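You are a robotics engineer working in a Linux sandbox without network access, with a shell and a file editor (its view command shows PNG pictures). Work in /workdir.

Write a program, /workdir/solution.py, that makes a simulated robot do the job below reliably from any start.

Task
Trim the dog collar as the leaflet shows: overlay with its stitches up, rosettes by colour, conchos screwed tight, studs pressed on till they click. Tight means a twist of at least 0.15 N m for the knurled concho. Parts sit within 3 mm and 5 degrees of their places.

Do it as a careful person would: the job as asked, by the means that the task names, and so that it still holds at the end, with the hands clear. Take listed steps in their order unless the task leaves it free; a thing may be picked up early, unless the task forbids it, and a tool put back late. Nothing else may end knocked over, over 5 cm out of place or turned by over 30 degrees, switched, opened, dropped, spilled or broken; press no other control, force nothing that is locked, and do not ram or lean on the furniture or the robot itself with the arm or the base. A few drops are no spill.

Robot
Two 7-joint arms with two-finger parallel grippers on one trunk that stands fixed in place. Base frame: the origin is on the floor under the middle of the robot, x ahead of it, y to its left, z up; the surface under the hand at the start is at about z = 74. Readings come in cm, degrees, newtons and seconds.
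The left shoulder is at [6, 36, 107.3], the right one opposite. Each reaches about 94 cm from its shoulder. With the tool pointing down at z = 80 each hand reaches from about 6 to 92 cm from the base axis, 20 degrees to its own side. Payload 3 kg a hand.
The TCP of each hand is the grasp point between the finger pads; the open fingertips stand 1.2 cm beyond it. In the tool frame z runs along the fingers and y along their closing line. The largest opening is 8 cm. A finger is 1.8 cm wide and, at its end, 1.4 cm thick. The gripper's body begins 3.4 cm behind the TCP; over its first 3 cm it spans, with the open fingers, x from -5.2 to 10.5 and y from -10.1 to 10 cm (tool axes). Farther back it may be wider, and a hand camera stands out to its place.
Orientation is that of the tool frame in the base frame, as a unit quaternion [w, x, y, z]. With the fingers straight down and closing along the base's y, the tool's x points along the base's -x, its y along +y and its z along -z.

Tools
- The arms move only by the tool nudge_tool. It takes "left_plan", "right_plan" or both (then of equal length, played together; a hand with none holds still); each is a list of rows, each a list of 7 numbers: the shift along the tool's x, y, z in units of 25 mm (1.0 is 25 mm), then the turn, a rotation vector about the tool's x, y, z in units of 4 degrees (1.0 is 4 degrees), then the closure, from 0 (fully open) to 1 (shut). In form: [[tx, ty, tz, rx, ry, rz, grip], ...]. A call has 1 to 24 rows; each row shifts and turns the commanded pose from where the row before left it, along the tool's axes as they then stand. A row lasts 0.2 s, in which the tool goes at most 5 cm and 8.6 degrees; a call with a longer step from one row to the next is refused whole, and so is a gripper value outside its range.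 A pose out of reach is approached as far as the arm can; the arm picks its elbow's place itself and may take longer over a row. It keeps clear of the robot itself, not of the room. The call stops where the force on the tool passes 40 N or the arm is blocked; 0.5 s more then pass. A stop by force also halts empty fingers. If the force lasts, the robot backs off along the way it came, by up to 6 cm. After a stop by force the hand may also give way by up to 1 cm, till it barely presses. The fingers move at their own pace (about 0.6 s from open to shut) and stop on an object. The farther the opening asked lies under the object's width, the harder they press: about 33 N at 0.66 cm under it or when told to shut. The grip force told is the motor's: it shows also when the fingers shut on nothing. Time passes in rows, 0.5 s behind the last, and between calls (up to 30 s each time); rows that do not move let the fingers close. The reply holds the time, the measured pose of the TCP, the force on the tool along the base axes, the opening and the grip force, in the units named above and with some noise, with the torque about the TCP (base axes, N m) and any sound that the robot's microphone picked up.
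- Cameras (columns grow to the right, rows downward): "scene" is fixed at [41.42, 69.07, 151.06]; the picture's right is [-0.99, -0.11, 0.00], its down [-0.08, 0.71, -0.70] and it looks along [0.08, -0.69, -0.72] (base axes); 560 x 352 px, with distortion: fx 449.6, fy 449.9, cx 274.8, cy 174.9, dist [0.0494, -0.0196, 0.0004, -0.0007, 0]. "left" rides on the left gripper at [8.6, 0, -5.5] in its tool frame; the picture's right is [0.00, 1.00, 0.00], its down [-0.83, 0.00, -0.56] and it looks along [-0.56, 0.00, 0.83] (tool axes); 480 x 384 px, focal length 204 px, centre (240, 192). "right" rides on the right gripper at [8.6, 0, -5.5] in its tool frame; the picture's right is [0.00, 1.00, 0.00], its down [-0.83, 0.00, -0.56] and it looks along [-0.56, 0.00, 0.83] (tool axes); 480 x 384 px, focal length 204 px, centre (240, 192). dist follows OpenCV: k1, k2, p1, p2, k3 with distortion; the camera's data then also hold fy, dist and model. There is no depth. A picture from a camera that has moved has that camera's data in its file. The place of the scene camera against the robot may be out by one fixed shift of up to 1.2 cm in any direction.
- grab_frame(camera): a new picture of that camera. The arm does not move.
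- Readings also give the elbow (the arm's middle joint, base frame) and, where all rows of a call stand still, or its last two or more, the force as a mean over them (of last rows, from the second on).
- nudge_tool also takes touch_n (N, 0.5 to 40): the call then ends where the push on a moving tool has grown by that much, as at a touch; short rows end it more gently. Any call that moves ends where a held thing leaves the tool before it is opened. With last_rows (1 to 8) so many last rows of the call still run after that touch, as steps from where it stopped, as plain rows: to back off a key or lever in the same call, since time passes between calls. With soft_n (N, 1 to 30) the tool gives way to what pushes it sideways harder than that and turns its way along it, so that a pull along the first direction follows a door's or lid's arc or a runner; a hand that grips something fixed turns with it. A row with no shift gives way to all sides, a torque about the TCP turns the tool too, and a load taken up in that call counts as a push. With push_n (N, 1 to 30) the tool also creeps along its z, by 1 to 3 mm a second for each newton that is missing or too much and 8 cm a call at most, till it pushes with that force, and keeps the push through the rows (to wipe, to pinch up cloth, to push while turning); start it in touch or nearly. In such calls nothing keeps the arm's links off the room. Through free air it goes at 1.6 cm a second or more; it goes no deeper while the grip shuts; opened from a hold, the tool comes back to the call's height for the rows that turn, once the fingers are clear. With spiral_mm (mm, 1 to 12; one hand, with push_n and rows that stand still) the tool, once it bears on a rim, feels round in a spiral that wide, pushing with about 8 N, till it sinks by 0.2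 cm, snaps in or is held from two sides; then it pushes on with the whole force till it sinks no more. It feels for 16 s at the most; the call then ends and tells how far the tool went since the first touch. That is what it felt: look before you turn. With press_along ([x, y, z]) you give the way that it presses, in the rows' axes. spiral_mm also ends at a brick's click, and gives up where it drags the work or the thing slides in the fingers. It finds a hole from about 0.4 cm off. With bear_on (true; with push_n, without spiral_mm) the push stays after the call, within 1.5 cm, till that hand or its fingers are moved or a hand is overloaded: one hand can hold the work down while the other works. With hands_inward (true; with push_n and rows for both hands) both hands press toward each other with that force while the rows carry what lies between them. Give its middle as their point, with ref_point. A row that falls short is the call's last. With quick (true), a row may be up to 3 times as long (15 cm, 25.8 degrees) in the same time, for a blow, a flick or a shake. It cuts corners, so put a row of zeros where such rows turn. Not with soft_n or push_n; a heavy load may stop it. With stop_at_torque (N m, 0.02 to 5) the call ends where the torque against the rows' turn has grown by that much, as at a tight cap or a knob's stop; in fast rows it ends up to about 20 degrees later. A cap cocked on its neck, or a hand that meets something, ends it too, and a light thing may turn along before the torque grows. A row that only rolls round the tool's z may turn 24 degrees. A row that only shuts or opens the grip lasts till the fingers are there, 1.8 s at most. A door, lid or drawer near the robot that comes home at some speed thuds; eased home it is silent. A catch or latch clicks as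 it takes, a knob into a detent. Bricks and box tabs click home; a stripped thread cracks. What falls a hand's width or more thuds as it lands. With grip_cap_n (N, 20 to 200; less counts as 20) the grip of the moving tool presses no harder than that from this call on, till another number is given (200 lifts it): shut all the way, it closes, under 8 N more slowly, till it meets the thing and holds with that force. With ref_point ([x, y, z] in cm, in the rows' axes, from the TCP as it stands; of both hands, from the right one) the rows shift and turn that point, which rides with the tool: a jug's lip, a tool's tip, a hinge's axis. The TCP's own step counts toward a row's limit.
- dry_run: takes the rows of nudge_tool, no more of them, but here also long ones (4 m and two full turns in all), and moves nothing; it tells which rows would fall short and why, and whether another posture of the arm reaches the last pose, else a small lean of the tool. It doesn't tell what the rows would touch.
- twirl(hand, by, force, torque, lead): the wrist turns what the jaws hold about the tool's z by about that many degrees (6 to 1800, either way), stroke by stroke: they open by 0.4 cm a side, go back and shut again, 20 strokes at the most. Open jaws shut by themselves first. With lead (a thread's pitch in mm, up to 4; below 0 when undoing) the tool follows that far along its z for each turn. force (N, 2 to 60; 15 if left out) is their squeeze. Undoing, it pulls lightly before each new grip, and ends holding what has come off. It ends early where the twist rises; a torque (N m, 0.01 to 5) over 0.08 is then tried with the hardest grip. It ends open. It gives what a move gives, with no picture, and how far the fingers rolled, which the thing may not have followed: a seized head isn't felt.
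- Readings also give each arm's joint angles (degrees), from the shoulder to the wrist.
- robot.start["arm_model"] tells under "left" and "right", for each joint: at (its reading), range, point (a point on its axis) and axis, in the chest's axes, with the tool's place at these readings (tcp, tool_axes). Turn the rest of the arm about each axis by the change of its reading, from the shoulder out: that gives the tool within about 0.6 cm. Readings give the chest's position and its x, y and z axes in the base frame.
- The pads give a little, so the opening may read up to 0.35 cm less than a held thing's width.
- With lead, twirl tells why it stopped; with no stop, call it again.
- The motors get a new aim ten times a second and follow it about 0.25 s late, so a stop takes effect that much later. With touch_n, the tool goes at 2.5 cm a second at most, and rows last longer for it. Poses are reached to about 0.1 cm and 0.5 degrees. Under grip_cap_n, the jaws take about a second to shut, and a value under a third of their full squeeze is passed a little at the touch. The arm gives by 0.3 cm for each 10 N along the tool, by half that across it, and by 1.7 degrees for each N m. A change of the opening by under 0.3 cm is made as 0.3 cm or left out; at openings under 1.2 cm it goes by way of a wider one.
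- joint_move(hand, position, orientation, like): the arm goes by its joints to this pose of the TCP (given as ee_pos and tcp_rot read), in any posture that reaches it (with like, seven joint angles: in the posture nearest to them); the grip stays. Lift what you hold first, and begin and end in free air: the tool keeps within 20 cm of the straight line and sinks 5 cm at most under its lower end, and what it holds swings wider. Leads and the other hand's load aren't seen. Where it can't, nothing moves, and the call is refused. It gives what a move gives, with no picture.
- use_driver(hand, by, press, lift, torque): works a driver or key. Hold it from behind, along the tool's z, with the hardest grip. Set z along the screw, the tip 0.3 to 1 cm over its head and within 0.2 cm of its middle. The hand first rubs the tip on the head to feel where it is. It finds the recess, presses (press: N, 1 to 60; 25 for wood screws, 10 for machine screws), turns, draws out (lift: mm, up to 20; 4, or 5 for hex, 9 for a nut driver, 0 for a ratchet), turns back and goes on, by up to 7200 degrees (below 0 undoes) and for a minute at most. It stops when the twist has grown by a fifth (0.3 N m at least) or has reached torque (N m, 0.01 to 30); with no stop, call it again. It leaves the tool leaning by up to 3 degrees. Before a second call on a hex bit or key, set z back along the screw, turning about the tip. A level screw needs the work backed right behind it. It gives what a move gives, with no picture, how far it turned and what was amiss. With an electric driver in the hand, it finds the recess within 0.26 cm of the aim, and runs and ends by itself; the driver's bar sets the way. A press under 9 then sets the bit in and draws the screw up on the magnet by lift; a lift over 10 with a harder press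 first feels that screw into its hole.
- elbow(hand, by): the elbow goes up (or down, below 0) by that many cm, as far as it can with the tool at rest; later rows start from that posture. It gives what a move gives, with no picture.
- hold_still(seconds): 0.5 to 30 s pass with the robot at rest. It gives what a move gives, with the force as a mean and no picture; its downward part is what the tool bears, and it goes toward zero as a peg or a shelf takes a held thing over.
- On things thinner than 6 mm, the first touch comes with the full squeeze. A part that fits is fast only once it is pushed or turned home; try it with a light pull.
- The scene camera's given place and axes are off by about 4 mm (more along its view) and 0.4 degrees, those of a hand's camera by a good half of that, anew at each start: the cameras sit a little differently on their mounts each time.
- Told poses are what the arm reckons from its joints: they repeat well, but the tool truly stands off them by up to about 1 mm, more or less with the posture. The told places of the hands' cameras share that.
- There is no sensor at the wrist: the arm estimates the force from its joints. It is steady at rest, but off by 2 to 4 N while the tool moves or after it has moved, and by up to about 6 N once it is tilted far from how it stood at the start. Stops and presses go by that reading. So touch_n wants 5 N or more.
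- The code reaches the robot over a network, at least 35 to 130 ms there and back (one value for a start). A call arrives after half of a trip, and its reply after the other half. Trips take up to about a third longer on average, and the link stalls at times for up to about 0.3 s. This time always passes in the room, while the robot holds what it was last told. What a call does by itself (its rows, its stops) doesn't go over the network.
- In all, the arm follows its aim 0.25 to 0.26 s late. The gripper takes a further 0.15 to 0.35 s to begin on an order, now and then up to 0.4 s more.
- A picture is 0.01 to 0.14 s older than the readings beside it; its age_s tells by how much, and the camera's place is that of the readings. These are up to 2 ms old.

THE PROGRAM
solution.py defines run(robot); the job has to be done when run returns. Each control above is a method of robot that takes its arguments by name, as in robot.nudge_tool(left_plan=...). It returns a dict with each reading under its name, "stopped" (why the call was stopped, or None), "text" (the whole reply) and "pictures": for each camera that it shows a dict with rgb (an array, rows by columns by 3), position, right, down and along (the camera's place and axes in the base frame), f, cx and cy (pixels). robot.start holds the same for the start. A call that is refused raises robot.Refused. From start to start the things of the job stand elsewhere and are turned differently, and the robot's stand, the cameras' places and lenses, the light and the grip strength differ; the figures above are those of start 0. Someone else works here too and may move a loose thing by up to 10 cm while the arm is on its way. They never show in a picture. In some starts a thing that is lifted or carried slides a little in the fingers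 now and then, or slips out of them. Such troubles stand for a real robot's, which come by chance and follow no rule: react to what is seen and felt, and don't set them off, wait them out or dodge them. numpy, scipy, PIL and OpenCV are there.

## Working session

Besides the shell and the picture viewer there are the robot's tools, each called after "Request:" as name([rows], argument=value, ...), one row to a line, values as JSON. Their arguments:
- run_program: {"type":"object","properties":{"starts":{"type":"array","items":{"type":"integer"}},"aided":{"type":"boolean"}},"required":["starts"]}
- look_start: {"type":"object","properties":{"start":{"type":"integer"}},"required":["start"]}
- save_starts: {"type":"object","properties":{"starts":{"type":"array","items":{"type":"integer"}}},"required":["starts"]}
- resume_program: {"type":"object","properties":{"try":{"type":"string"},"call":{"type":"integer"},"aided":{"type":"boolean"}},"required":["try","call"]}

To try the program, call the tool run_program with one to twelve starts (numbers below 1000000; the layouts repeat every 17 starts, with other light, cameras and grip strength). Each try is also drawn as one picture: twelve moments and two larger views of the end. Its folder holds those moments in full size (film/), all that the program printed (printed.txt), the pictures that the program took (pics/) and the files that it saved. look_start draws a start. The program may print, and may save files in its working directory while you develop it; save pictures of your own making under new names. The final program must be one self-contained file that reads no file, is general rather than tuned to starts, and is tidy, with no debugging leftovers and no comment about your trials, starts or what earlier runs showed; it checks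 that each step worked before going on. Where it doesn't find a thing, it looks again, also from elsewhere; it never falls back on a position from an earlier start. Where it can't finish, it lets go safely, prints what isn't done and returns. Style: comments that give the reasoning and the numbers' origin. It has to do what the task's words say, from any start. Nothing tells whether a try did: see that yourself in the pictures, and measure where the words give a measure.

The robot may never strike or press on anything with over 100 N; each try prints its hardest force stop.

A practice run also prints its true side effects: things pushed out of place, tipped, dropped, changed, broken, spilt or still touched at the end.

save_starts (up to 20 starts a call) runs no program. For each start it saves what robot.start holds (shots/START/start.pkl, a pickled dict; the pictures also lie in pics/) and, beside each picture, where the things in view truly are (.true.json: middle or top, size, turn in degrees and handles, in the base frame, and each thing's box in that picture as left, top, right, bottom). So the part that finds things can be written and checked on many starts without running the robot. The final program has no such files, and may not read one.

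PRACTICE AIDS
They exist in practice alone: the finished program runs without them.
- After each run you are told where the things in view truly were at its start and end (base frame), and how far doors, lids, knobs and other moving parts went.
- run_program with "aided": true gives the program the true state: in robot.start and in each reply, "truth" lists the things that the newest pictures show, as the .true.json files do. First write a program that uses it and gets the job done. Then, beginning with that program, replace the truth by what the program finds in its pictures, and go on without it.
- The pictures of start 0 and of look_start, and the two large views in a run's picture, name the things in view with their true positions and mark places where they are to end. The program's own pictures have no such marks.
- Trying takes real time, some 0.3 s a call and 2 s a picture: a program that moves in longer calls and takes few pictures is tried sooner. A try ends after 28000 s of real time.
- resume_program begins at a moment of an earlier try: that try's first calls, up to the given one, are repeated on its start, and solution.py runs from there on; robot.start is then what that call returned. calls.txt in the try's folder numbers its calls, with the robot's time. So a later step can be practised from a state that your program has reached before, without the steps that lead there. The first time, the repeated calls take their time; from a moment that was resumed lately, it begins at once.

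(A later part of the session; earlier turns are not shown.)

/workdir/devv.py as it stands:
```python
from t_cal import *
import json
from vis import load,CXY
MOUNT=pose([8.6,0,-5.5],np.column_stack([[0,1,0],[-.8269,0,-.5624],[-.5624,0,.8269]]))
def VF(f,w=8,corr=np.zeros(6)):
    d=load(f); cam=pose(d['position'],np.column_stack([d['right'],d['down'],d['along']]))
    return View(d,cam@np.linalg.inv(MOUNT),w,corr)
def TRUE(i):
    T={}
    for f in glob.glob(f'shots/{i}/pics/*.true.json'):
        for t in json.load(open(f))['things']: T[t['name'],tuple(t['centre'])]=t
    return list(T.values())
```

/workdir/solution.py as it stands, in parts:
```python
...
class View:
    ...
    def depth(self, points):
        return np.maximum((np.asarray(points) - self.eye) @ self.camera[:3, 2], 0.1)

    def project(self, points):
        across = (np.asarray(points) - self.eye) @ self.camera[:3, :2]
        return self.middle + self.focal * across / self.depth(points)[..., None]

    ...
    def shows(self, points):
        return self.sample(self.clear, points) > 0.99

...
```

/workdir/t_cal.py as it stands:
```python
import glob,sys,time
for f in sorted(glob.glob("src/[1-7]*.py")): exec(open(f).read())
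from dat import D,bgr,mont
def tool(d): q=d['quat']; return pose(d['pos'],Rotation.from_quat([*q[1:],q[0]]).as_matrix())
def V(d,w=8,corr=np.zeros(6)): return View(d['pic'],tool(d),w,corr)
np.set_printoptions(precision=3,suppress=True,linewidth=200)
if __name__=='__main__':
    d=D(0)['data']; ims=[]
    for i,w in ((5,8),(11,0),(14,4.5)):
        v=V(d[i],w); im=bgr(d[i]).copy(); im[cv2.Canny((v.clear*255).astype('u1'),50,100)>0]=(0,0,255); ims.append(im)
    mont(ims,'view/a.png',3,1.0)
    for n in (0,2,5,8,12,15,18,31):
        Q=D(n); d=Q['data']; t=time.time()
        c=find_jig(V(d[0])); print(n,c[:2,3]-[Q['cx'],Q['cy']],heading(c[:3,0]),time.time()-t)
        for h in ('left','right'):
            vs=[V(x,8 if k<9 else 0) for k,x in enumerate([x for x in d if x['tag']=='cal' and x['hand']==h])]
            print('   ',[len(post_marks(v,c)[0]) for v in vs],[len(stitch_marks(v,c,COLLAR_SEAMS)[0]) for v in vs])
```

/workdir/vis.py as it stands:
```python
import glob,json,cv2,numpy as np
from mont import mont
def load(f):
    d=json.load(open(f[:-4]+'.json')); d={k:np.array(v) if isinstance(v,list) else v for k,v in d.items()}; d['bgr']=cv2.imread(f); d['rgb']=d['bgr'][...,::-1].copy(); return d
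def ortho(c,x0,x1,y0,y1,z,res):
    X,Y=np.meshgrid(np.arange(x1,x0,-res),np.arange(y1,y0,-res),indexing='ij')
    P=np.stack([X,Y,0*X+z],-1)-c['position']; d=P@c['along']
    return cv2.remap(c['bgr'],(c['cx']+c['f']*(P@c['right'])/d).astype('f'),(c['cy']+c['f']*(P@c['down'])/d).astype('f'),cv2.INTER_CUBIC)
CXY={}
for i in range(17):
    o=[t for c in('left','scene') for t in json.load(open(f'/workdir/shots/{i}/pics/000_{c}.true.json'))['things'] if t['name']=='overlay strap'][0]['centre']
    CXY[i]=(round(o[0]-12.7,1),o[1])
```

```bash
cd /workdir && for s in 3 4 8 10 13 16; do echo "== $s"; grep -E 'DROP|Once more|followed|toppled|ALL DONE|Stuck|may not' runs/036_start$s/log.txt | sed 's/TRUE overlay//; s/array//g; s/  */ /g' | cut -c1-160; done
```

```text
== 3
DROP overlay [ 8.28 -0. 5.13]
Once more: induced drop.
#138 t167 32:13 l toppled (np.float64(-1.0),)
Once more: the overlay didn't lie flat.
ALL DONE
== 4
DROP overlay [ 4.55 -0.01 5.15]
Once more: induced drop.
Once more: the fingers didn't get the overlay by its sides.
Once more: the fingers didn't get the overlay by its sides.
#192 t238 34:29 r toppled (np.float64(1.0),)
Once more: the overlay didn't lie flat.
ALL DONE
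== 8
DROP overlay [9.01 0.01 5.17]
Once more: induced drop.
Once more: the overlay didn't lie flat.
Once more: the overlay slipped out of the fingers.
#165 t197 32:59 r toppled (np.float64(-1.0),)
Once more: the overlay didn't lie flat.
ALL DONE
== 10
DROP overlay [ 4.39 -0. 5.14]
Once more: induced drop.
Once more: the overlay hung over a rail.
#155 t186 32:43 l followed [61.47 6.5 75.92]
ALL DONE
== 13
DROP overlay [ 3.79 -0. 5.16]
Once more: induced drop.
Once more: the overlay hung over a rail.
Once more: the overlay didn't lie flat.
Once more: the fingers find no room at the red rosette.
Once more: a rosette lay in the overlay's way.
ALL DONE
== 16
DROP overlay [ 3.81 -0.01 5.14]
Once more: induced drop.
Once more: the overlay hung over a rail.
#163 t198 33:00 r toppled (np.float64(-1.0),)
Once more: the overlay didn't lie flat.
ALL DONE
```

```bash
cd /workdir && cat src/*.py > solution.py && cp solution.py final_d.py.txt && md5sum solution.py && awk 'length>120' solution.py | wc -l && python3 -c "import solution" && python3 -m pyflakes solution.py 2>&1 | head; grep -nE 'TRUTH|truth|open\(.*["'"'"']' solution.py | head
```

```text
e1c756bb1e3632a0a4309f3bbab5d22d  solution.py
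0
python3.13: No module named pyflakes
927:        self.open(max(self.reading("grip_width") + 0.6, 2))
```

Request:
run_program(starts=[272,273,274,275,276,277,278,279,280,281,282,283], aided=false)

```text
start 272: the program ran to its end; ended at 1814 s after 1193 calls; force stops 0; side effects: none; picture: runs/037_start272/film.png
truly, at the start (base frame, cm): overlay strap middle [69.7, 1.5, 76.3], turned -90.0 degrees; teal leather rosette middle [64.0, 23.5, 76.4], turned -90.0 degrees; red leather rosette middle [64.0, -12.5, 76.4], turned -90.0 degrees; cream leather rosette middle [64.0, -20.5, 76.4], turned -90.0 degrees; red leather rosette middle [64.0, 15.5, 76.4], turned -90.0 degrees; teal leather rosette middle [64.0, 7.5, 76.4], turned -90.0 degrees; knurled concho middle [46.6, 29.5, 76.1], turned 14.0 degrees; knurled concho middle [48.8, 21.5, 76.1], turned -82.0 degrees; knurled concho middle [47.8, 12.7, 76.1], turned 148.0 degrees; knurled concho middle [36.1, 18.4, 74.7], turned 6.0 degrees; knurled concho middle [37.4, 7.2, 75.2], turned -47.0 degrees; brass stud middle [46.7, -3.8, 76.0], turned -57.0 degrees; brass stud middle [50.0, -11.5, 76.0], turned 90.0 degrees; brass stud middle [50.0, -16.5, 76.0], turned 90.0 degrees; brass stud middle [39.3, -5.4, 76.0], turned 14.0 degrees; brass stud middle [43.9, -13.1, 76.0], turned 75.0 degrees
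truly, at the end (base frame, cm): overlay strap middle [57.0, 1.5, 76.0], turned -90.0 degrees; teal leather rosette middle [56.9, -11.3, 76.4], turned -91.0 degrees; red leather rosette middle [57.0, -4.9, 76.4], turned -91.0 degrees; teal leather rosette middle [57.0, 14.3, 76.4], turned -92.0 degrees; knurled concho middle [57.0, -4.9, 77.3], turned -87.0 degrees; knurled concho middle [57.0, -11.3, 77.3], turned 141.0 degrees; brass stud middle [57.0, 17.5, 76.8], turned -63.0 degrees; brass stud middle [57.0, -8.1, 76.8], turned 17.0 degrees; brass stud middle [57.0, -14.5, 76.8], turned 90.0 degrees; dog collar middle [57.0, 0.8, 76.3], turned -90.0 degrees; collar board middle [55.5, 1.5, 75.3], turned -90.0 degrees; collar leaflet middle [87.7, 13.4, 87.3], turned -99.0 degrees
The collar is trimmed.

start 273: the program ran to its end; ended at 1607 s after 1037 calls; force stops 0; side effects: none; picture: runs/037_start273/film.png
truly, at the start (base frame, cm): overlay strap middle [69.7, 1.5, 76.3], turned -90.0 degrees; teal leather rosette middle [64.0, 23.5, 76.4], turned -90.0 degrees; red leather rosette middle [64.0, -12.5, 76.4], turned -90.0 degrees; cream leather rosette middle [64.0, -20.5, 76.4], turned -90.0 degrees; red leather rosette middle [64.0, 15.5, 76.4], turned -90.0 degrees; teal leather rosette middle [64.0, 7.5, 76.4], turned -90.0 degrees; knurled concho middle [46.0, 22.2, 76.1], turned -18.0 degrees; knurled concho middle [48.8, 15.8, 76.1], turned 44.0 degrees; knurled concho middle [49.1, 6.9, 76.1], turned -148.0 degrees; knurled concho middle [40.4, 19.4, 76.1], turned -84.0 degrees; knurled concho middle [37.4, 13.4, 75.3], turned 52.0 degrees; brass stud middle [51.7, -3.7, 76.0], turned -87.0 degrees; brass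 stud middle [47.5, -12.1, 76.0], turned -59.0 degrees; brass stud middle [52.1, -16.7, 76.0], turned 99.0 degrees; brass stud middle [41.4, -4.5, 76.0], turned 90.0 degrees; brass stud middle [44.5, -11.5, 76.0], turned 90.0 degrees
truly, at the end (base frame, cm): overlay strap middle [57.0, 1.6, 76.0], turned -90.0 degrees; teal leather rosette middle [57.1, -11.3, 76.4], turned -90.0 degrees; red leather rosette middle [57.0, -4.9, 76.4], turned -90.0 degrees; knurled concho middle [57.0, -4.9, 77.3], turned -32.0 degrees; knurled concho middle [57.0, -11.3, 77.3], turned 37.0 degrees; brass stud middle [57.0, -8.1, 76.8], turned 91.0 degrees; brass stud middle [57.0, -14.5, 76.8], turned -59.0 degrees; dog collar middle [57.0, 0.9, 76.3], turned -90.0 degrees; collar board middle [55.5, 1.5, 75.3], turned -90.0 degrees; collar leaflet middle [90.3, 3.9, 87.3], turned -80.0 degrees
The collar is trimmed.

start 274: the program ran to its end; ended at 1731 s after 1062 calls; force stops 0; side effects: none; picture: runs/037_start274/film.png
truly, at the start (base frame, cm): overlay strap middle [74.7, -8.5, 76.3], turned -90.0 degrees; teal leather rosette middle [69.0, 13.5, 76.4], turned -90.0 degrees; red leather rosette middle [69.0, -22.5, 76.4], turned -90.0 degrees; cream leather rosette middle [69.0, -30.5, 76.4], turned -90.0 degrees; red leather rosette middle [69.0, 5.5, 76.4], turned -90.0 degrees; teal leather rosette middle [69.0, -2.5, 76.4], turned -90.0 degrees; knurled concho middle [53.9, 17.1, 76.1], turned -40.0 degrees; knurled concho middle [55.1, 11.0, 76.1], turned -128.0 degrees; knurled concho middle [55.1, -2.5, 76.1], turned -40.0 degrees; knurled concho middle [43.7, 10.9, 76.1], turned -104.0 degrees; knurled concho middle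 [48.8, -4.1, 76.1], turned 65.0 degrees; brass stud middle [57.4, -17.8, 76.0], turned 8.0 degrees; brass stud middle [51.6, -21.5, 76.0], turned 67.0 degrees; brass stud middle [56.7, -27.1, 76.0], turned -159.0 degrees; brass stud middle [44.2, -19.7, 76.0], turned 92.0 degrees; brass stud middle [40.7, -24.6, 74.6], turned -65.0 degrees
truly, at the end (base frame, cm): overlay strap middle [62.1, -8.4, 76.0], turned -90.0 degrees; teal leather rosette middle [62.2, -21.3, 76.4], turned -89.0 degrees; red leather rosette middle [62.1, -14.9, 76.4], turned -90.0 degrees; cream leather rosette middle [62.1, -8.5, 76.4], turned -89.0 degrees; red leather rosette middle [62.1, -2.1, 76.4], turned -89.0 degrees; teal leather rosette middle [62.1, 4.3, 76.4], turned -90.0 degrees; knurled concho middle [62.1, -2.1, 77.3], turned -54.0 degrees; knurled concho middle [62.1, -21.3, 77.3], turned -135.0 degrees; knurled concho middle [62.1, -14.9, 77.3], turned -49.0 degrees; knurled concho middle [62.1, 4.3, 77.3], turned -126.0 degrees; knurled concho middle [62.1, -8.5, 77.3], turned 55.0 degrees; brass stud middle [62.1, 7.5, 76.8], turned 99.0 degrees; brass stud middle [62.1, 1.1, 76.8], turned 67.0 degrees; brass stud middle [62.1, -5.3, 76.8], turned -85.0 degrees; brass stud middle [62.1, -18.1, 76.8], turned 93.0 degrees; brass stud middle [62.1, -24.5, 76.8], turned 158.0 degrees
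Once more: no loose concho lies where one was seen.
The collar is trimmed.

start 275: the program ran to its end; ended at 1631 s after 1031 calls; force stops 0; side effects: none; picture: runs/037_start275/film.png
truly, at the start (base frame, cm): overlay strap middle [74.7, 6.5, 76.3], turned -90.0 degrees; teal leather rosette middle [69.0, 28.5, 76.4], turned -90.0 degrees; red leather rosette middle [69.0, -7.5, 76.4], turned -90.0 degrees; cream leather rosette middle [69.0, -15.5, 76.4], turned -90.0 degrees; red leather rosette middle [69.0, 20.5, 76.4], turned -90.0 degrees; teal leather rosette middle [69.0, 12.5, 76.4], turned -90.0 degrees; knurled concho middle [52.7, 34.9, 76.1], turned 119.0 degrees; knurled concho middle [52.4, 24.3, 76.1], turned -90.0 degrees; knurled concho middle [51.2, 11.7, 76.1], turned 78.0 degrees; knurled concho middle [46.4, 22.1, 76.1], turned -123.0 degrees; knurled concho middle [46.3, 16.4, 76.1], turned 72.0 degrees; brass stud middle [53.6, 1.7, 76.0], turned 80.0 degrees; brass stud middle [54.3, -8.5, 76.0], turned 168.0 degrees; brass stud middle [55.0, -11.5, 76.0], turned 90.0 degrees; brass stud middle [44.7, 0.0, 76.0], turned -176.0 degrees; brass stud middle [44.7, -3.6, 76.0], turned 100.0 degrees
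truly, at the end (base frame, cm): overlay strap middle [62.0, 6.5, 76.0], turned -90.0 degrees; teal leather rosette middle [62.1, -6.3, 76.4], turned -90.0 degrees; red leather rosette middle [62.0, 0.1, 76.4], turned -91.0 degrees; cream leather rosette middle [62.0, 6.5, 76.4], turned -89.0 degrees; red leather rosette middle [62.0, 12.9, 76.4], turned -58.0 degrees; teal leather rosette middle [62.0, 19.3, 76.4], turned -90.0 degrees; knurled concho middle [62.0, 19.3, 77.3], turned 106.0 degrees; knurled concho middle [62.0, 6.5, 77.3], turned -99.0 degrees; knurled concho middle [62.0, -6.3, 77.3], turned 58.0 degrees; knurled concho middle [62.0, 12.9, 77.3], turned -133.0 degrees; knurled concho middle [62.0, 0.1, 77.3], turned 58.0 degrees; brass stud middle [62.0, 22.5, 76.8], turned 80.0 degrees; brass stud middle [62.0, 9.7, 76.8], turned 168.0 degrees; brass stud middle [62.0, 3.3, 76.8], turned 90.0 degrees; brass stud middle [62.0, 16.1, 76.8], turned -177.0 degrees; brass stud middle [62.0, -3.1, 76.8], turned 104.0 degrees
Once more: no loose stud lies where one was seen.
The collar is trimmed.

start 276: the program ran to its end; ended at 1638 s after 999 calls; force stops 0; side effects: none; picture: runs/037_start276/film.png
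truly, at the start (base frame, cm): overlay strap middle [79.7, -3.5, 76.3], turned -90.0 degrees; teal leather rosette middle [74.0, 18.5, 76.4], turned -90.0 degrees; red leather rosette middle [74.0, -17.5, 76.4], turned -90.0 degrees; cream leather rosette middle [74.0, -25.5, 76.4], turned -90.0 degrees; red leather rosette middle [74.0, 10.5, 76.4], turned -90.0 degrees; teal leather rosette middle [74.0, 2.5, 76.4], turned -90.0 degrees; knurled concho middle [60.0, 18.5, 76.1], turned 90.0 degrees; knurled concho middle [60.0, 12.5, 76.1], turned 90.0 degrees; knurled concho middle [60.3, -1.7, 76.1], turned 6.0 degrees; knurled concho middle [53.4, 9.5, 76.1], turned -151.0 degrees; knurled concho middle [57.8, 5.3, 76.1], turned -29.0 degrees; brass stud middle [61.4, -13.0, 76.0], turned -103.0 degrees; brass stud middle [60.0, -16.5, 76.0], turned 90.0 degrees; brass stud middle [60.3, -20.2, 76.0], turned -169.0 degrees; brass stud middle [56.5, -13.9, 76.0], turned -92.0 degrees; brass stud middle [55.7, -18.2, 76.0], turned -2.0 degrees
truly, at the end (base frame, cm): overlay strap middle [67.0, -3.5, 76.0], turned -90.0 degrees; teal leather rosette middle [67.0, -16.3, 76.4], turned -90.0 degrees; red leather rosette middle [67.0, -9.9, 76.4], turned -90.0 degrees; cream leather rosette middle [67.1, -3.5, 76.4], turned -91.0 degrees; red leather rosette middle [67.1, 2.9, 76.4], turned -90.0 degrees; teal leather rosette middle [67.1, 9.3, 76.4], turned -90.0 degrees; knurled concho middle [67.1, 2.9, 77.3], turned 80.0 degrees; knurled concho middle [67.1, -9.9, 77.3], turned 82.0 degrees; knurled concho middle [67.1, 9.3, 77.3], turned -6.0 degrees; knurled concho middle [67.1, -3.5, 77.3], turned -165.0 degrees; knurled concho middle [67.1, -16.3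, 77.3], turned -36.0 degrees; brass stud middle [67.1, 12.5, 76.8], turned -26.0 degrees; brass stud middle [67.1, -0.3, 76.8], turned 90.0 degrees; brass stud middle [67.1, -6.7, 76.8], turned -167.0 degrees; brass stud middle [67.1, 6.1, 76.8], turned -108.0 degrees; brass stud middle [67.1, -13.1, 76.8], turned -2.0 degrees
The collar is trimmed.

start 277: the program ran to its end; ended at 1793 s after 1089 calls; force stops 0; side effects: none; picture: runs/037_start277/film.png
truly, at the start (base frame, cm): overlay strap middle [64.7, 1.5, 76.3], turned -90.0 degrees; teal leather rosette middle [59.0, 23.5, 76.4], turned -90.0 degrees; red leather rosette middle [59.0, -12.5, 76.4], turned -90.0 degrees; cream leather rosette middle [59.0, -20.5, 76.4], turned -90.0 degrees; red leather rosette middle [59.0, 15.5, 76.4], turned -90.0 degrees; teal leather rosette middle [59.0, 7.5, 76.4], turned -90.0 degrees; knurled concho middle [45.7, 31.0, 76.1], turned -113.0 degrees; knurled concho middle [41.5, 16.6, 76.1], turned 86.0 degrees; knurled concho middle [46.3, 11.5, 76.1], turned 54.0 degrees; knurled concho middle [32.5, 17.9, 75.2], turned 81.0 degrees; knurled concho middle [34.9, 12.1, 76.1], turned 78.0 degrees; brass stud middle [45.0, -6.5, 76.0], turned 90.0 degrees; brass stud middle [43.4, -11.3, 76.0], turned 9.0 degrees; brass stud middle [45.0, -16.5, 76.0], turned 90.0 degrees; brass stud middle [39.5, -16.5, 76.0], turned 90.0 degrees; dog collar middle [52.0, 0.9, 76.3], turned -90.0 degrees
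truly, at the end (base frame, cm): overlay strap middle [51.9, 1.5, 76.0], turned -90.0 degrees; teal leather rosette middle [51.9, -11.4, 76.4], turned -90.0 degrees; red leather rosette middle [51.9, -4.9, 76.4], turned -92.0 degrees; cream leather rosette middle [52.0, 1.5, 76.4], turned -89.0 degrees; red leather rosette middle [51.9, 7.8, 76.4], turned -89.0 degrees; teal leather rosette middle [52.0, 14.2, 76.4], turned -90.0 degrees; knurled concho middle [51.9, 7.9, 77.3], turned -170.0 degrees; knurled concho middle [51.9, -4.9, 77.3], turned 76.0 degrees; knurled concho middle [51.9, -11.3, 77.3], turned 118.0 degrees; knurled concho middle [51.9, 14.3, 77.3], turned 56.0 degrees; knurled concho middle [51.9, 1.5, 77.3], turned 68.0 degrees; brass stud middle [51.9, 17.5, 76.8], turned 89.0 degrees; brass stud middle [51.9, 11.1, 76.8], turned 10.0 degrees; brass stud middle [51.9, 4.7, 76.8], turned 90.0 degrees; brass stud middle [51.9, -8.1, 76.8], turned 19.0 degrees; brass stud middle [51.9, -14.5, 76.8], turned 65.0 degrees
The collar is trimmed.

start 278: the program ran to its end; ended at 1579 s after 990 calls; force stops 0; side effects: none; picture: runs/037_start278/film.png
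truly, at the start (base frame, cm): overlay strap middle [64.7, -3.5, 76.3], turned -90.0 degrees; teal leather rosette middle [59.0, 18.5, 76.4], turned -90.0 degrees; red leather rosette middle [59.0, -17.5, 76.4], turned -90.0 degrees; cream leather rosette middle [59.0, -25.5, 76.4], turned -90.0 degrees; red leather rosette middle [59.0, 10.5, 76.4], turned -90.0 degrees; teal leather rosette middle [59.0, 2.5, 76.4], turned -90.0 degrees; knurled concho middle [44.3, 24.6, 76.1], turned 93.0 degrees; knurled concho middle [45.0, 12.5, 76.1], turned 90.0 degrees; knurled concho middle [44.6, 4.5, 76.1], turned 161.0 degrees; knurled concho middle [36.8, 15.6, 76.1], turned 36.0 degrees; knurled concho middle [35.8, 3.6, 76.1], turned 170.0 degrees; brass stud middle [46.6, -13.0, 76.0], turned 25.0 degrees; brass stud middle [46.7, -18.0, 76.0], turned -94.0 degrees; brass stud middle [45.0, -21.5, 76.0], turned 90.0 degrees; brass stud middle [35.9, -13.6, 76.0], turned -54.0 degrees; brass stud middle [34.3, -18.5, 76.0], turned 4.0 degrees
truly, at the end (base frame, cm): overlay strap middle [52.0, -3.5, 76.0], turned -90.0 degrees; teal leather rosette middle [52.1, -16.3, 76.4], turned -91.0 degrees; red leather rosette middle [52.1, -9.9, 76.4], turned -90.0 degrees; cream leather rosette middle [52.0, -3.5, 76.4], turned -90.0 degrees; red leather rosette middle [52.0, 2.8, 76.4], turned -92.0 degrees; teal leather rosette middle [52.0, 9.3, 76.4], turned -88.0 degrees; knurled concho middle [52.0, 9.3, 77.3], turned 79.0 degrees; knurled concho middle [52.0, -3.5, 77.3], turned 81.0 degrees; knurled concho middle [52.1, -16.3, 77.3], turned 150.0 degrees; knurled concho middle [52.0, 2.9, 77.3], turned 18.0 degrees; knurled concho middle [52.1, -9.9, 77.3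], turned 161.0 degrees; brass stud middle [52.0, 12.5, 76.8], turned 112.0 degrees; brass stud middle [52.0, 6.1, 76.8], turned -20.0 degrees; brass stud middle [52.1, -6.7, 76.8], turned 90.0 degrees; brass stud middle [52.0, -0.3, 76.8], turned -56.0 degrees; brass stud middle [52.1, -19.5, 76.8], turned 4.0 degrees
The collar is trimmed.

start 279: the program ran to its end; ended at 1565 s after 997 calls; force stops 0; side effects: none; picture: runs/037_start279/film.png
truly, at the start (base frame, cm): overlay strap middle [69.7, 6.5, 76.3], turned -90.0 degrees; teal leather rosette middle [64.0, 28.5, 76.4], turned -90.0 degrees; red leather rosette middle [64.0, -7.5, 76.4], turned -90.0 degrees; cream leather rosette middle [64.0, -15.5, 76.4], turned -90.0 degrees; red leather rosette middle [64.0, 20.5, 76.4], turned -90.0 degrees; teal leather rosette middle [64.0, 12.5, 76.4], turned -90.0 degrees; knurled concho middle [46.8, 28.7, 76.1], turned 11.0 degrees; knurled concho middle [48.8, 20.9, 76.1], turned 17.0 degrees; knurled concho middle [50.9, 14.9, 76.1], turned 104.0 degrees; knurled concho middle [39.1, 21.2, 76.1], turned -57.0 degrees; knurled concho middle [43.4, 13.3, 76.1], turned -51.0 degrees; brass stud middle [50.6, 2.3, 76.0], turned -97.0 degrees; brass stud middle [50.0, -6.5, 76.0], turned 90.0 degrees; brass stud middle [51.5, -12.2, 76.0], turned 23.0 degrees; brass stud middle [37.8, 0.9, 74.6], turned -134.0 degrees; brass stud middle [44.5, -6.5, 76.0], turned 90.0 degrees
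truly, at the end (base frame, cm): overlay strap middle [57.0, 6.4, 76.0], turned -90.0 degrees; teal leather rosette middle [57.0, -6.3, 76.4], turned -91.0 degrees; red leather rosette middle [56.9, 0.0, 76.4], turned -90.0 degrees; knurled concho middle [57.0, 0.1, 77.3], turned 150.0 degrees; knurled concho middle [57.0, -6.3, 77.3], turned -78.0 degrees; brass stud middle [57.0, 3.3, 76.8], turned 110.0 degrees; brass stud middle [57.0, -3.1, 76.8], turned -44.0 degrees; brass stud middle [57.0, -9.5, 76.8], turned -155.0 degrees; dog collar middle [57.0, 5.8, 76.3], turned -90.0 degrees; collar board middle [55.5, 6.5, 75.3], turned -90.0 degrees; collar leaflet middle [88.7, -5.1, 87.3], turned -95.0 degrees
The collar is trimmed.

start 280: the program ran to its end; ended at 1592 s after 994 calls; force stops 0; side effects: none; picture: runs/037_start280/film.png
truly, at the start (base frame, cm): overlay strap middle [69.7, -3.5, 76.3], turned -90.0 degrees; teal leather rosette middle [64.0, 18.5, 76.4], turned -90.0 degrees; red leather rosette middle [64.0, -17.5, 76.4], turned -90.0 degrees; cream leather rosette middle [64.0, -25.5, 76.4], turned -90.0 degrees; red leather rosette middle [64.0, 10.5, 76.4], turned -90.0 degrees; teal leather rosette middle [64.0, 2.5, 76.4], turned -90.0 degrees; knurled concho middle [46.8, 18.0, 76.1], turned -108.0 degrees; knurled concho middle [50.0, 12.5, 76.1], turned 90.0 degrees; knurled concho middle [46.7, -1.2, 76.1], turned 170.0 degrees; knurled concho middle [43.9, 9.1, 76.1], turned -67.0 degrees; knurled concho middle [40.7, -2.0, 76.1], turned 58.0 degrees; brass stud middle [50.0, -11.5, 76.0], turned 90.0 degrees; brass stud middle [47.2, -18.1, 76.0], turned 11.0 degrees; brass stud middle [50.1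, -20.0, 76.0], turned 87.0 degrees; brass stud middle [44.5, -11.5, 76.0], turned 90.0 degrees; brass stud middle [44.5, -16.5, 76.0], turned 90.0 degrees
truly, at the end (base frame, cm): overlay strap middle [57.1, -3.5, 76.0], turned -90.0 degrees; teal leather rosette middle [57.1, -16.3, 76.4], turned -90.0 degrees; red leather rosette middle [57.1, -9.9, 76.4], turned -90.0 degrees; cream leather rosette middle [57.1, -3.6, 76.4], turned -89.0 degrees; red leather rosette middle [57.1, 2.9, 76.4], turned -90.0 degrees; teal leather rosette middle [57.1, 9.2, 76.4], turned -91.0 degrees; knurled concho middle [57.1, 9.2, 77.3], turned -125.0 degrees; knurled concho middle [57.1, -3.6, 77.3], turned 84.0 degrees; knurled concho middle [57.1, -16.4, 77.3], turned 160.0 degrees; knurled concho middle [57.1, 2.8, 77.3], turned -78.0 degrees; knurled concho middle [57.1, -10.0, 77.3], turned 58.0 degrees; brass stud middle [57.1, 12.4, 76.8], turned 91.0 degrees; brass stud middle [57.1, -0.4, 76.8], turned -22.0 degrees; brass stud middle [57.1, -6.8, 76.8], turned 86.0 degrees; brass stud middle [57.1, 6.0, 76.8], turned 89.0 degrees; brass stud middle [57.1, -13.2, 76.8], turned 90.0 degrees
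The collar is trimmed.

start 281: the program ran to its end; ended at 1590 s after 1046 calls; force stops 0; side effects: none; picture: runs/037_start281/film.png
truly, at the start (base frame, cm): overlay strap middle [74.7, 1.5, 76.3], turned -90.0 degrees; teal leather rosette middle [69.0, 23.5, 76.4], turned -90.0 degrees; red leather rosette middle [69.0, -12.5, 76.4], turned -90.0 degrees; cream leather rosette middle [69.0, -20.5, 76.4], turned -90.0 degrees; red leather rosette middle [69.0, 15.5, 76.4], turned -90.0 degrees; teal leather rosette middle [69.0, 7.5, 76.4], turned -90.0 degrees; knurled concho middle [56.1, 25.5, 76.1], turned 87.0 degrees; knurled concho middle [55.0, 17.5, 76.1], turned 90.0 degrees; knurled concho middle [55.0, 11.5, 76.1], turned 90.0 degrees; knurled concho middle [45.5, 20.1, 76.1], turned 53.0 degrees; knurled concho middle [49.2, 8.4, 76.1], turned -175.0 degrees; brass stud middle [56.5, -4.6, 76.0], turned 143.0 degrees; brass stud middle [57.2, -10.2, 76.0], turned -175.0 degrees; brass stud middle [55.0, -16.5, 76.0], turned 90.0 degrees; brass stud middle [49.9, -4.6, 76.0], turned -42.0 degrees; brass stud middle [49.8, -8.3, 76.0], turned 30.0 degrees
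truly, at the end (base frame, cm): overlay strap middle [62.0, 1.5, 76.0], turned -90.0 degrees; teal leather rosette middle [62.1, -11.4, 76.4], turned -93.0 degrees; red leather rosette middle [62.0, -5.0, 76.4], turned -90.0 degrees; cream leather rosette middle [62.1, 1.5, 76.4], turned -90.0 degrees; red leather rosette middle [62.0, 7.8, 76.4], turned -91.0 degrees; teal leather rosette middle [62.0, 14.2, 76.4], turned -89.0 degrees; knurled concho middle [62.0, 14.2, 77.3], turned 144.0 degrees; knurled concho middle [62.0, 1.4, 77.3], turned 80.0 degrees; knurled concho middle [62.0, -5.0, 77.3], turned 81.0 degrees; knurled concho middle [62.0, 7.8, 77.3], turned 43.0 degrees; knurled concho middle [62.0, -11.4, 77.3], turned 174.0 degrees; brass stud middle [62.0, 17.4, 76.8], turned -153.0 degrees; brass stud middle [62.0, 4.6, 76.8], turned -85.0 degrees; brass stud middle [62.0, -8.2, 76.8], turned 91.0 degrees; brass stud middle [62.0, 11.0, 76.8], turned -43.0 degrees; brass stud middle [62.0, -1.8, 76.8], turned 30.0 degrees
Once more: the concho is gone from its place.
The collar is trimmed.

start 282: the program ran to its end; ended at 1626 s after 1014 calls; force stops 0; side effects: none; picture: runs/037_start282/film.png
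truly, at the start (base frame, cm): overlay strap middle [74.7, 6.5, 76.3], turned -90.0 degrees; teal leather rosette middle [69.0, 28.5, 76.4], turned -90.0 degrees; red leather rosette middle [69.0, -7.5, 76.4], turned -90.0 degrees; cream leather rosette middle [69.0, -15.5, 76.4], turned -90.0 degrees; red leather rosette middle [69.0, 20.5, 76.4], turned -90.0 degrees; teal leather rosette middle [69.0, 12.5, 76.4], turned -90.0 degrees; knurled concho middle [56.0, 30.0, 76.1], turned -88.0 degrees; knurled concho middle [53.3, 25.4, 76.1], turned 122.0 degrees; knurled concho middle [54.1, 8.0, 76.1], turned 124.0 degrees; knurled concho middle [47.4, 25.3, 76.1], turned 53.0 degrees; knurled concho middle [50.2, 12.5, 76.1], turned 102.0 degrees; brass stud middle [52.7, 2.7, 76.0], turned 87.0 degrees; brass stud middle [55.0, -6.5, 76.0], turned 90.0 degrees; brass stud middle [55.6, -10.6, 76.0], turned 163.0 degrees; brass stud middle [45.0, 1.8, 76.0], turned -21.0 degrees; brass stud middle [46.4, -1.2, 76.0], turned -30.0 degrees
truly, at the end (base frame, cm): overlay strap middle [62.0, 6.4, 76.0], turned -90.0 degrees; teal leather rosette middle [62.0, -6.3, 76.4], turned -89.0 degrees; red leather rosette middle [62.0, 0.0, 76.4], turned -90.0 degrees; cream leather rosette middle [62.0, 6.4, 76.4], turned -90.0 degrees; red leather rosette middle [62.0, 12.9, 76.4], turned -91.0 degrees; teal leather rosette middle [62.0, 19.3, 76.4], turned -90.0 degrees; knurled concho middle [62.0, 12.9, 77.3], turned -37.0 degrees; knurled concho middle [62.0, 6.5, 77.3], turned 102.0 degrees; knurled concho middle [62.0, -6.3, 77.3], turned 109.0 degrees; knurled concho middle [62.0, 19.3, 77.3], turned 43.0 degrees; knurled concho middle [62.0, 0.1, 77.3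], turned 94.0 degrees; brass stud middle [62.0, 22.5, 76.8], turned 85.0 degrees; brass stud middle [62.0, 9.7, 76.8], turned 90.0 degrees; brass stud middle [62.0, 3.3, 76.8], turned 162.0 degrees; brass stud middle [62.0, 16.1, 76.8], turned -22.0 degrees; brass stud middle [62.0, -9.5, 76.8], turned -26.0 degrees
Once more: no loose stud lies where one was seen.
The collar is trimmed.

start 283: the program ran to its end; ended at 1525 s after 989 calls; force stops 0; side effects: none; picture: runs/037_start283/film.png
truly, at the start (base frame, cm): overlay strap middle [74.7, 6.5, 76.3], turned -90.0 degrees; teal leather rosette middle [69.0, 28.5, 76.4], turned -90.0 degrees; red leather rosette middle [69.0, -7.5, 76.4], turned -90.0 degrees; cream leather rosette middle [69.0, -15.5, 76.4], turned -90.0 degrees; red leather rosette middle [69.0, 20.5, 76.4], turned -90.0 degrees; teal leather rosette middle [69.0, 12.5, 76.4], turned -90.0 degrees; knurled concho middle [55.0, 28.5, 76.1], turned 90.0 degrees; knurled concho middle [55.0, 22.5, 76.1], turned 90.0 degrees; knurled concho middle [55.4, 14.5, 76.1], turned 126.0 degrees; knurled concho middle [45.7, 16.3, 76.1], turned -9.0 degrees; knurled concho middle [44.0, 8.9, 76.1], turned 160.0 degrees; brass stud middle [56.7, -3.3, 76.0], turned 62.0 degrees; brass stud middle [57.4, -6.8, 76.0], turned 144.0 degrees; brass stud middle [55.0, -11.5, 76.0], turned 90.0 degrees; brass stud middle [43.7, -4.0, 76.0], turned 31.0 degrees; brass stud middle [42.5, -7.5, 74.6], turned -31.0 degrees
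truly, at the end (base frame, cm): overlay strap middle [61.9, 6.5, 76.0], turned -90.0 degrees; teal leather rosette middle [61.9, -6.2, 76.4], turned -90.0 degrees; red leather rosette middle [61.9, 0.1, 76.4], turned -89.0 degrees; cream leather rosette middle [61.9, 6.5, 76.4], turned -90.0 degrees; red leather rosette middle [61.9, 12.9, 76.4], turned -88.0 degrees; teal leather rosette middle [62.0, 19.3, 76.4], turned -91.0 degrees; knurled concho middle [62.0, 12.9, 77.3], turned 79.0 degrees; knurled concho middle [62.0, 6.5, 77.3], turned 80.0 degrees; knurled concho middle [62.0, -6.3, 77.3], turned 152.0 degrees; knurled concho middle [62.0, 0.1, 77.3], turned -21.0 degrees; knurled concho middle [62.0, 19.3, 77.3], turned 146.0 degrees; brass stud middle [62.0, 22.5, 76.8], turned 137.0 degrees; brass stud middle [62.0, 16.1, 76.8], turned -124.0 degrees; brass stud middle [62.0, 9.7, 76.8], turned 90.0 degrees; brass stud middle [62.0, -3.1, 76.8], turned 26.0 degrees; brass stud middle [62.0, -9.5, 76.8], turned 65.0 degrees
The collar is trimmed.
```

```bash
cd /workdir && cat t_end.py && ls runs/037_start272 runs/037_start272/film && timeout 300 python3 t_end.py 037_start272 037_start273 037_start274 037_start275 037_start276 037_start277 && cp view/a.png view/end1.png && timeout 300 python3 t_end.py 037_start278 037_start279 037_start280 037_start281 037_start282 037_start283 && cp view/a.png view/end2.png
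```

```text
# last close-up of each post, one row a run
from devv import *
import re
rows=[]
for r in sys.argv[1:]:
    s=int(r.split('start')[1]); cx,cy=CXY[s%17]
    fs=sorted([f for f in glob.glob(f'runs/{r}/pics/*.png') if 'scene' not in f],key=lambda f:-int(re.findall(r'(\d+)_\w+\.png',f)[0]))
    vs=[VF(f,2.5) for f in fs[:70]]; row=[]
    for n in range(-5,6):
        c=np.array([cx,cy+3.2*n,76.9]); im=np.zeros((124,124,3),'u1')
        for f,v in zip(fs,vs):
            if v.depth(c)<17 and v.shows(c+grid((-1.2,0,1.2),(-1.2,0,1.2),(0,1))).all() and unit(c-v.eye)[2]<-0.55:
                p=v.project(c); k=124/(2*204/v.depth(c)*2.0)
                im=cv2.warpAffine(v.rgb[...,::-1].astype('u1'),np.array([[k,0,62-k*p[0]],[0,k,62-k*p[1]]]),(124,124),flags=cv2.INTER_CUBIC)
                cv2.putText(im,f'{s}:{n}',(2,12),0,.4,(255,255,255)); break
        row.append(im)
    rows.append(np.hstack(row))
cv2.imwrite('view/a.png',np.vstack(rows))
runs/037_start272:
calls.txt
film
film.png
pics
printed.txt
solution.py

runs/037_start272/film:
00_0s.png
01_50s.png
02_97s.png
03_156s.png
04_243s.png
05_376s.png
06_568s.png
07_771s.png
08_982s.png
09_1238s.png
10_1545s.png
11_1814s.png
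```

View /workdir/view/end1.png

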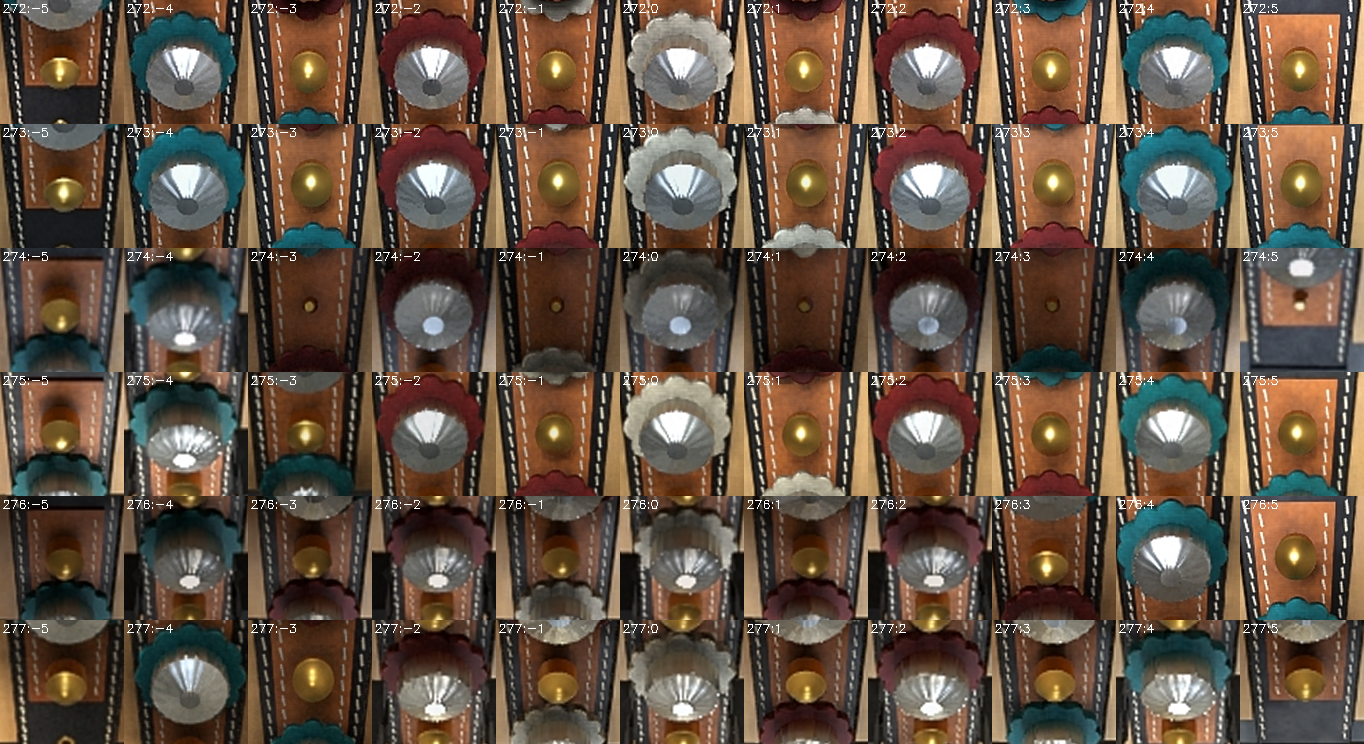

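View /workdir/view/end2.png

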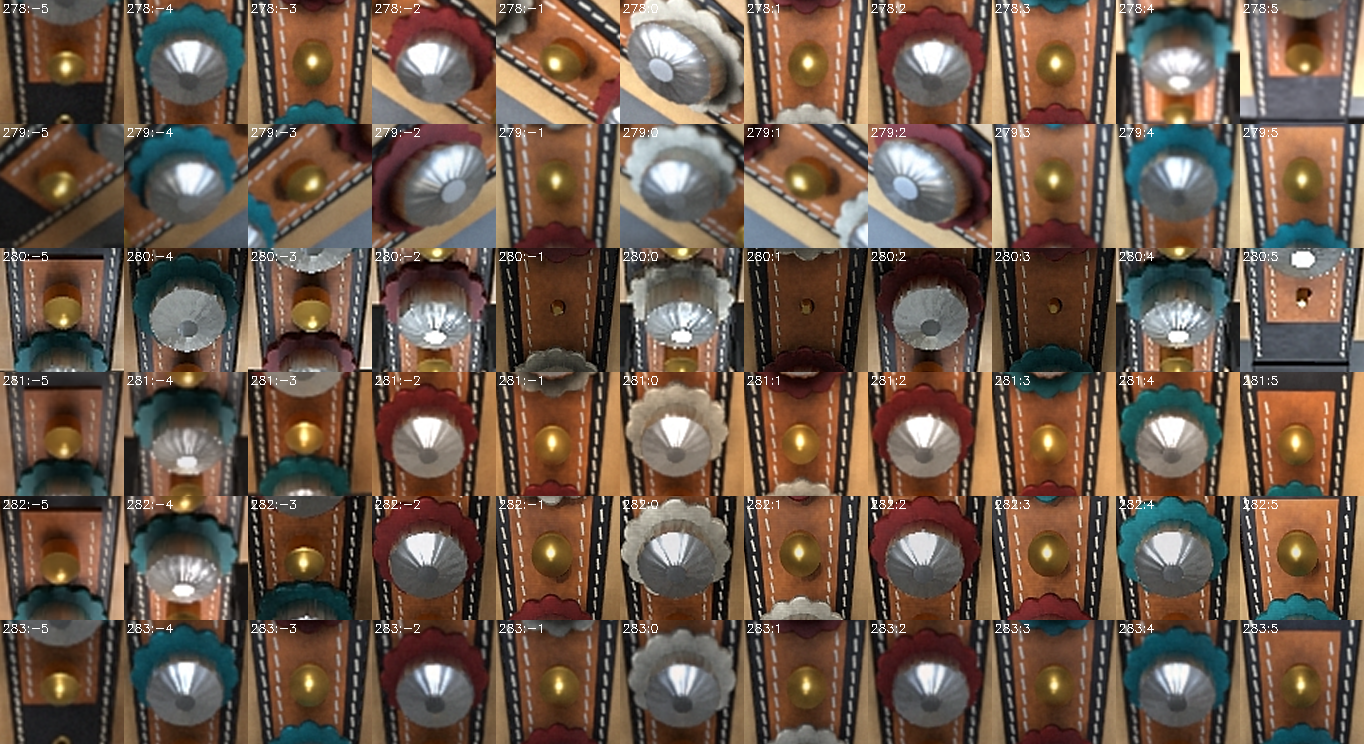

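View /workdir/runs/037_start273/film.png

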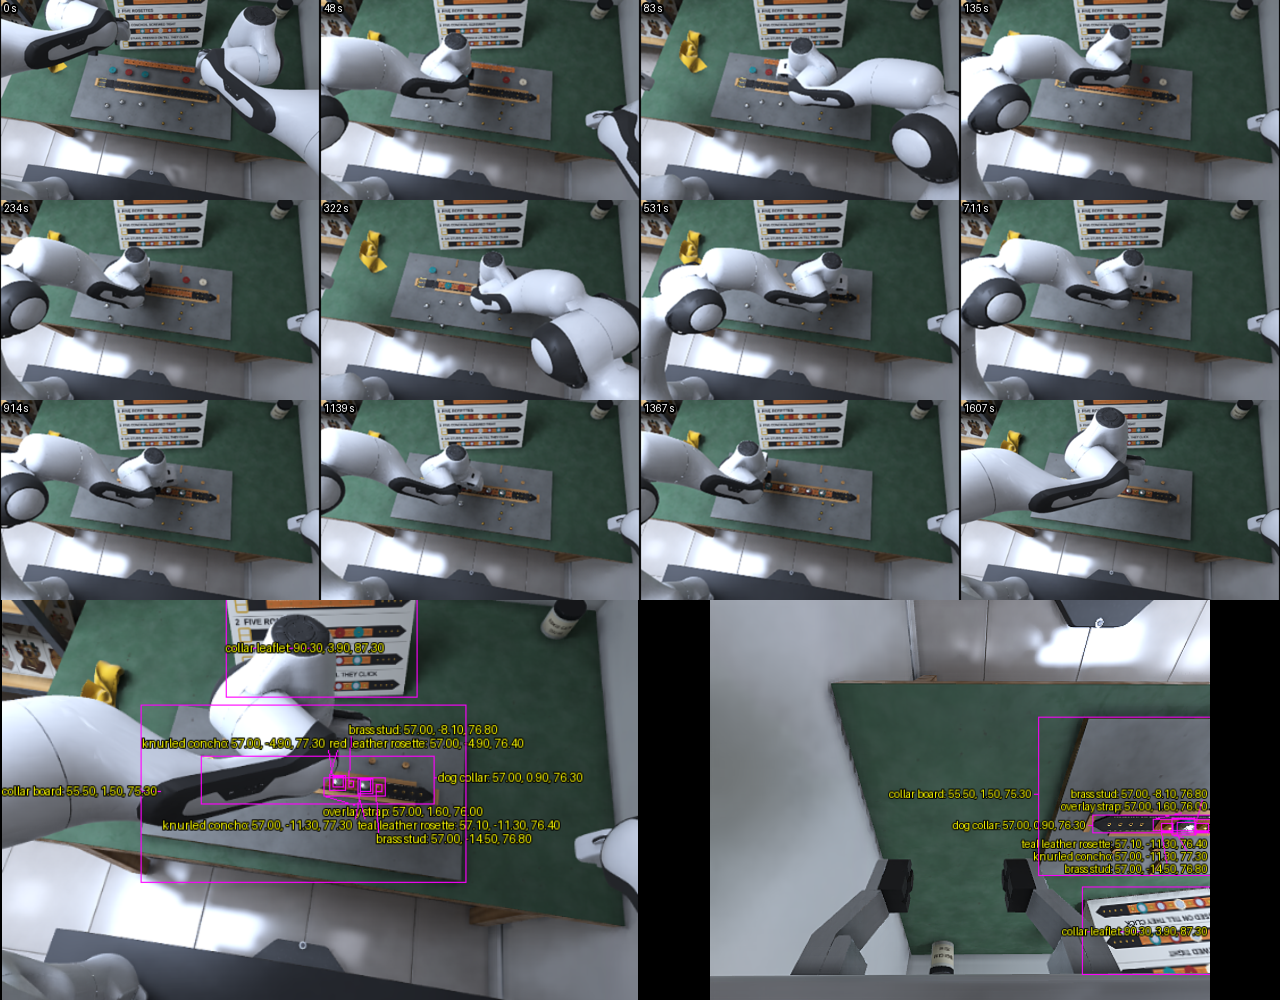

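```bash
cd /workdir && head -c 1500 runs/037_start273/calls.txt; echo ...; tail -n 12 runs/037_start273/calls.txt | cut -c1-300; for s in $(seq 272 283); do echo -n "$s: "; cat runs/037_start$s/printed.txt | tr '\n' '|'; echo; done
```

```text
1 1.2 s nudge_tool
2 4.0 s nudge_tool
3 5.7 s nudge_tool
4 6.5 s nudge_tool
5 6.5 s grab_frame
6 8.1 s nudge_tool
7 8.9 s nudge_tool
8 8.9 s grab_frame
9 12.5 s nudge_tool
10 13.3 s nudge_tool
11 13.3 s grab_frame
12 17.6 s nudge_tool
13 19.3 s nudge_tool
14 20.3 s nudge_tool
15 21.9 s nudge_tool
16 24.6 s nudge_tool
17 25.4 s nudge_tool
18 26.5 s nudge_tool
19 27.3 s nudge_tool
20 27.4 s grab_frame
21 30.4 s nudge_tool
22 31.7 s nudge_tool
23 31.8 s grab_frame
24 33.6 s nudge_tool
25 34.3 s nudge_tool
26 34.4 s grab_frame
27 36.2 s nudge_tool
28 36.9 s nudge_tool
29 37.0 s grab_frame
30 38.8 s nudge_tool
31 39.5 s nudge_tool
32 39.6 s grab_frame
33 41.3 s nudge_tool
34 42.1 s nudge_tool
35 42.2 s grab_frame
36 45.1 s nudge_tool
37 45.9 s nudge_tool
38 46.0 s grab_frame
39 47.7 s nudge_tool
40 51.4 s nudge_tool
41 53.6 s nudge_tool
42 55.1 s nudge_tool
43 55.2 s grab_frame
44 59.4 s nudge_tool
45 61.2 s nudge_tool
46 62.1 s nudge_tool
47 63.7 s nudge_tool
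48 66.3 s nudge_tool
49 67.0 s nudge_tool
50 68.0 s nudge_tool
51 68.8 s nudge_tool
52 68.8 s grab_frame
53 71.8 s nudge_tool
54 73.2 s nudge_tool
55 73.2 s grab_frame
56 75.0 s nudge_tool
57 75.8 s nudge_tool
58 75.8 s grab_frame
59 77.6 s nudge_tool
60 78.3 s nudge_tool
61 78.4 s grab_frame
62 80.2 s nudge_tool
63 80.9 s nudge_tool
64 81.0 s grab_frame
65 82.8 s nudge_tool
66 83.6 s nudge_tool
67 83.7 s grab_frame
68 86.6 s nudge_tool
69 87.4 s nudge_tool
70 87.4 s grab_frame
71 89.0 s nudge_tool
72 92.1 s nudge_tool
73 92...
1026 1592.6 s nudge_tool
1027 1593.5 s nudge_tool
1028 1596.7 s nudge_tool
1029 1597.5 s nudge_tool
1030 1598.2 s nudge_tool
1031 1599.0 s nudge_tool
1032 1599.8 s nudge_tool
1033 1600.5 s nudge_tool
1034 1601.5 s nudge_tool
1035 1602.6 s nudge_tool
1036 1603.5 s nudge_tool
1037 1606.5 s nudge_tool
272: The collar is trimmed.|
273: The collar is trimmed.|
274: Once more: no loose concho lies where one was seen.|The collar is trimmed.|
275: Once more: no loose stud lies where one was seen.|The collar is trimmed.|
276: The collar is trimmed.|
277: The collar is trimmed.|
278: The collar is trimmed.|
279: The collar is trimmed.|
280: The collar is trimmed.|
281: Once more: the concho is gone from its place.|The collar is trimmed.|
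282: Once more: no loose stud lies where one was seen.|The collar is trimmed.|
283: The collar is trimmed.|
```

```bash
cd /workdir && cat > t_last.py <<'EOF'
# the newest pictures in which a given post is in the frame at all
from devv import *
import re
rows=[]
for r,posts in (('037_start274',(-3,-1,1,3,5)),('037_start280',(-3,-1,1,3,5))):
    s=int(r.split('start')[1]); cx,cy=CXY[s%17]
    num=lambda f:int(re.findall(r'(\d+)_\w+\.png',f)[0])
    fs=sorted([f for f in glob.glob(f'runs/{r}/pics/*.png') if 'scene' not in f],key=lambda f:-num(f))[:60]
    print(r,'last picture',num(fs[0])); row=[]
    for n in posts:
        c=np.array([cx,cy+3.2*n,76.9]); im=np.zeros((220,220,3),'u1')
        for f in fs:
            v=VF(f,2.5)
            if 0<v.depth(c)<22 and v.shows(c[None]).all():
                p=v.project(c); k=220/(2*204/v.depth(c)*2.5)
                im=cv2.warpAffine(v.rgb[...,::-1].astype('u1'),np.array([[k,0,110-k*p[0]],[0,k,110-k*p[1]]]),(220,220),flags=cv2.INTER_CUBIC)
                cv2.putText(im,f'{s}:{n} pic {num(f)}',(2,12),0,.45,(255,255,255)); break
        row.append(im)
    rows.append(np.hstack(row))
cv2.imwrite('view/b.png',np.vstack(rows))
EOF
timeout 200 python3 t_last.py; md5sum solution.py final_d.py.txt runs/037_start283/solution.py
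```

```text
037_start274 last picture 1114
037_start280 last picture 1046
e1c756bb1e3632a0a4309f3bbab5d22d  solution.py
e1c756bb1e3632a0a4309f3bbab5d22d  final_d.py.txt
e1c756bb1e3632a0a4309f3bbab5d22d  runs/037_start283/solution.py
```

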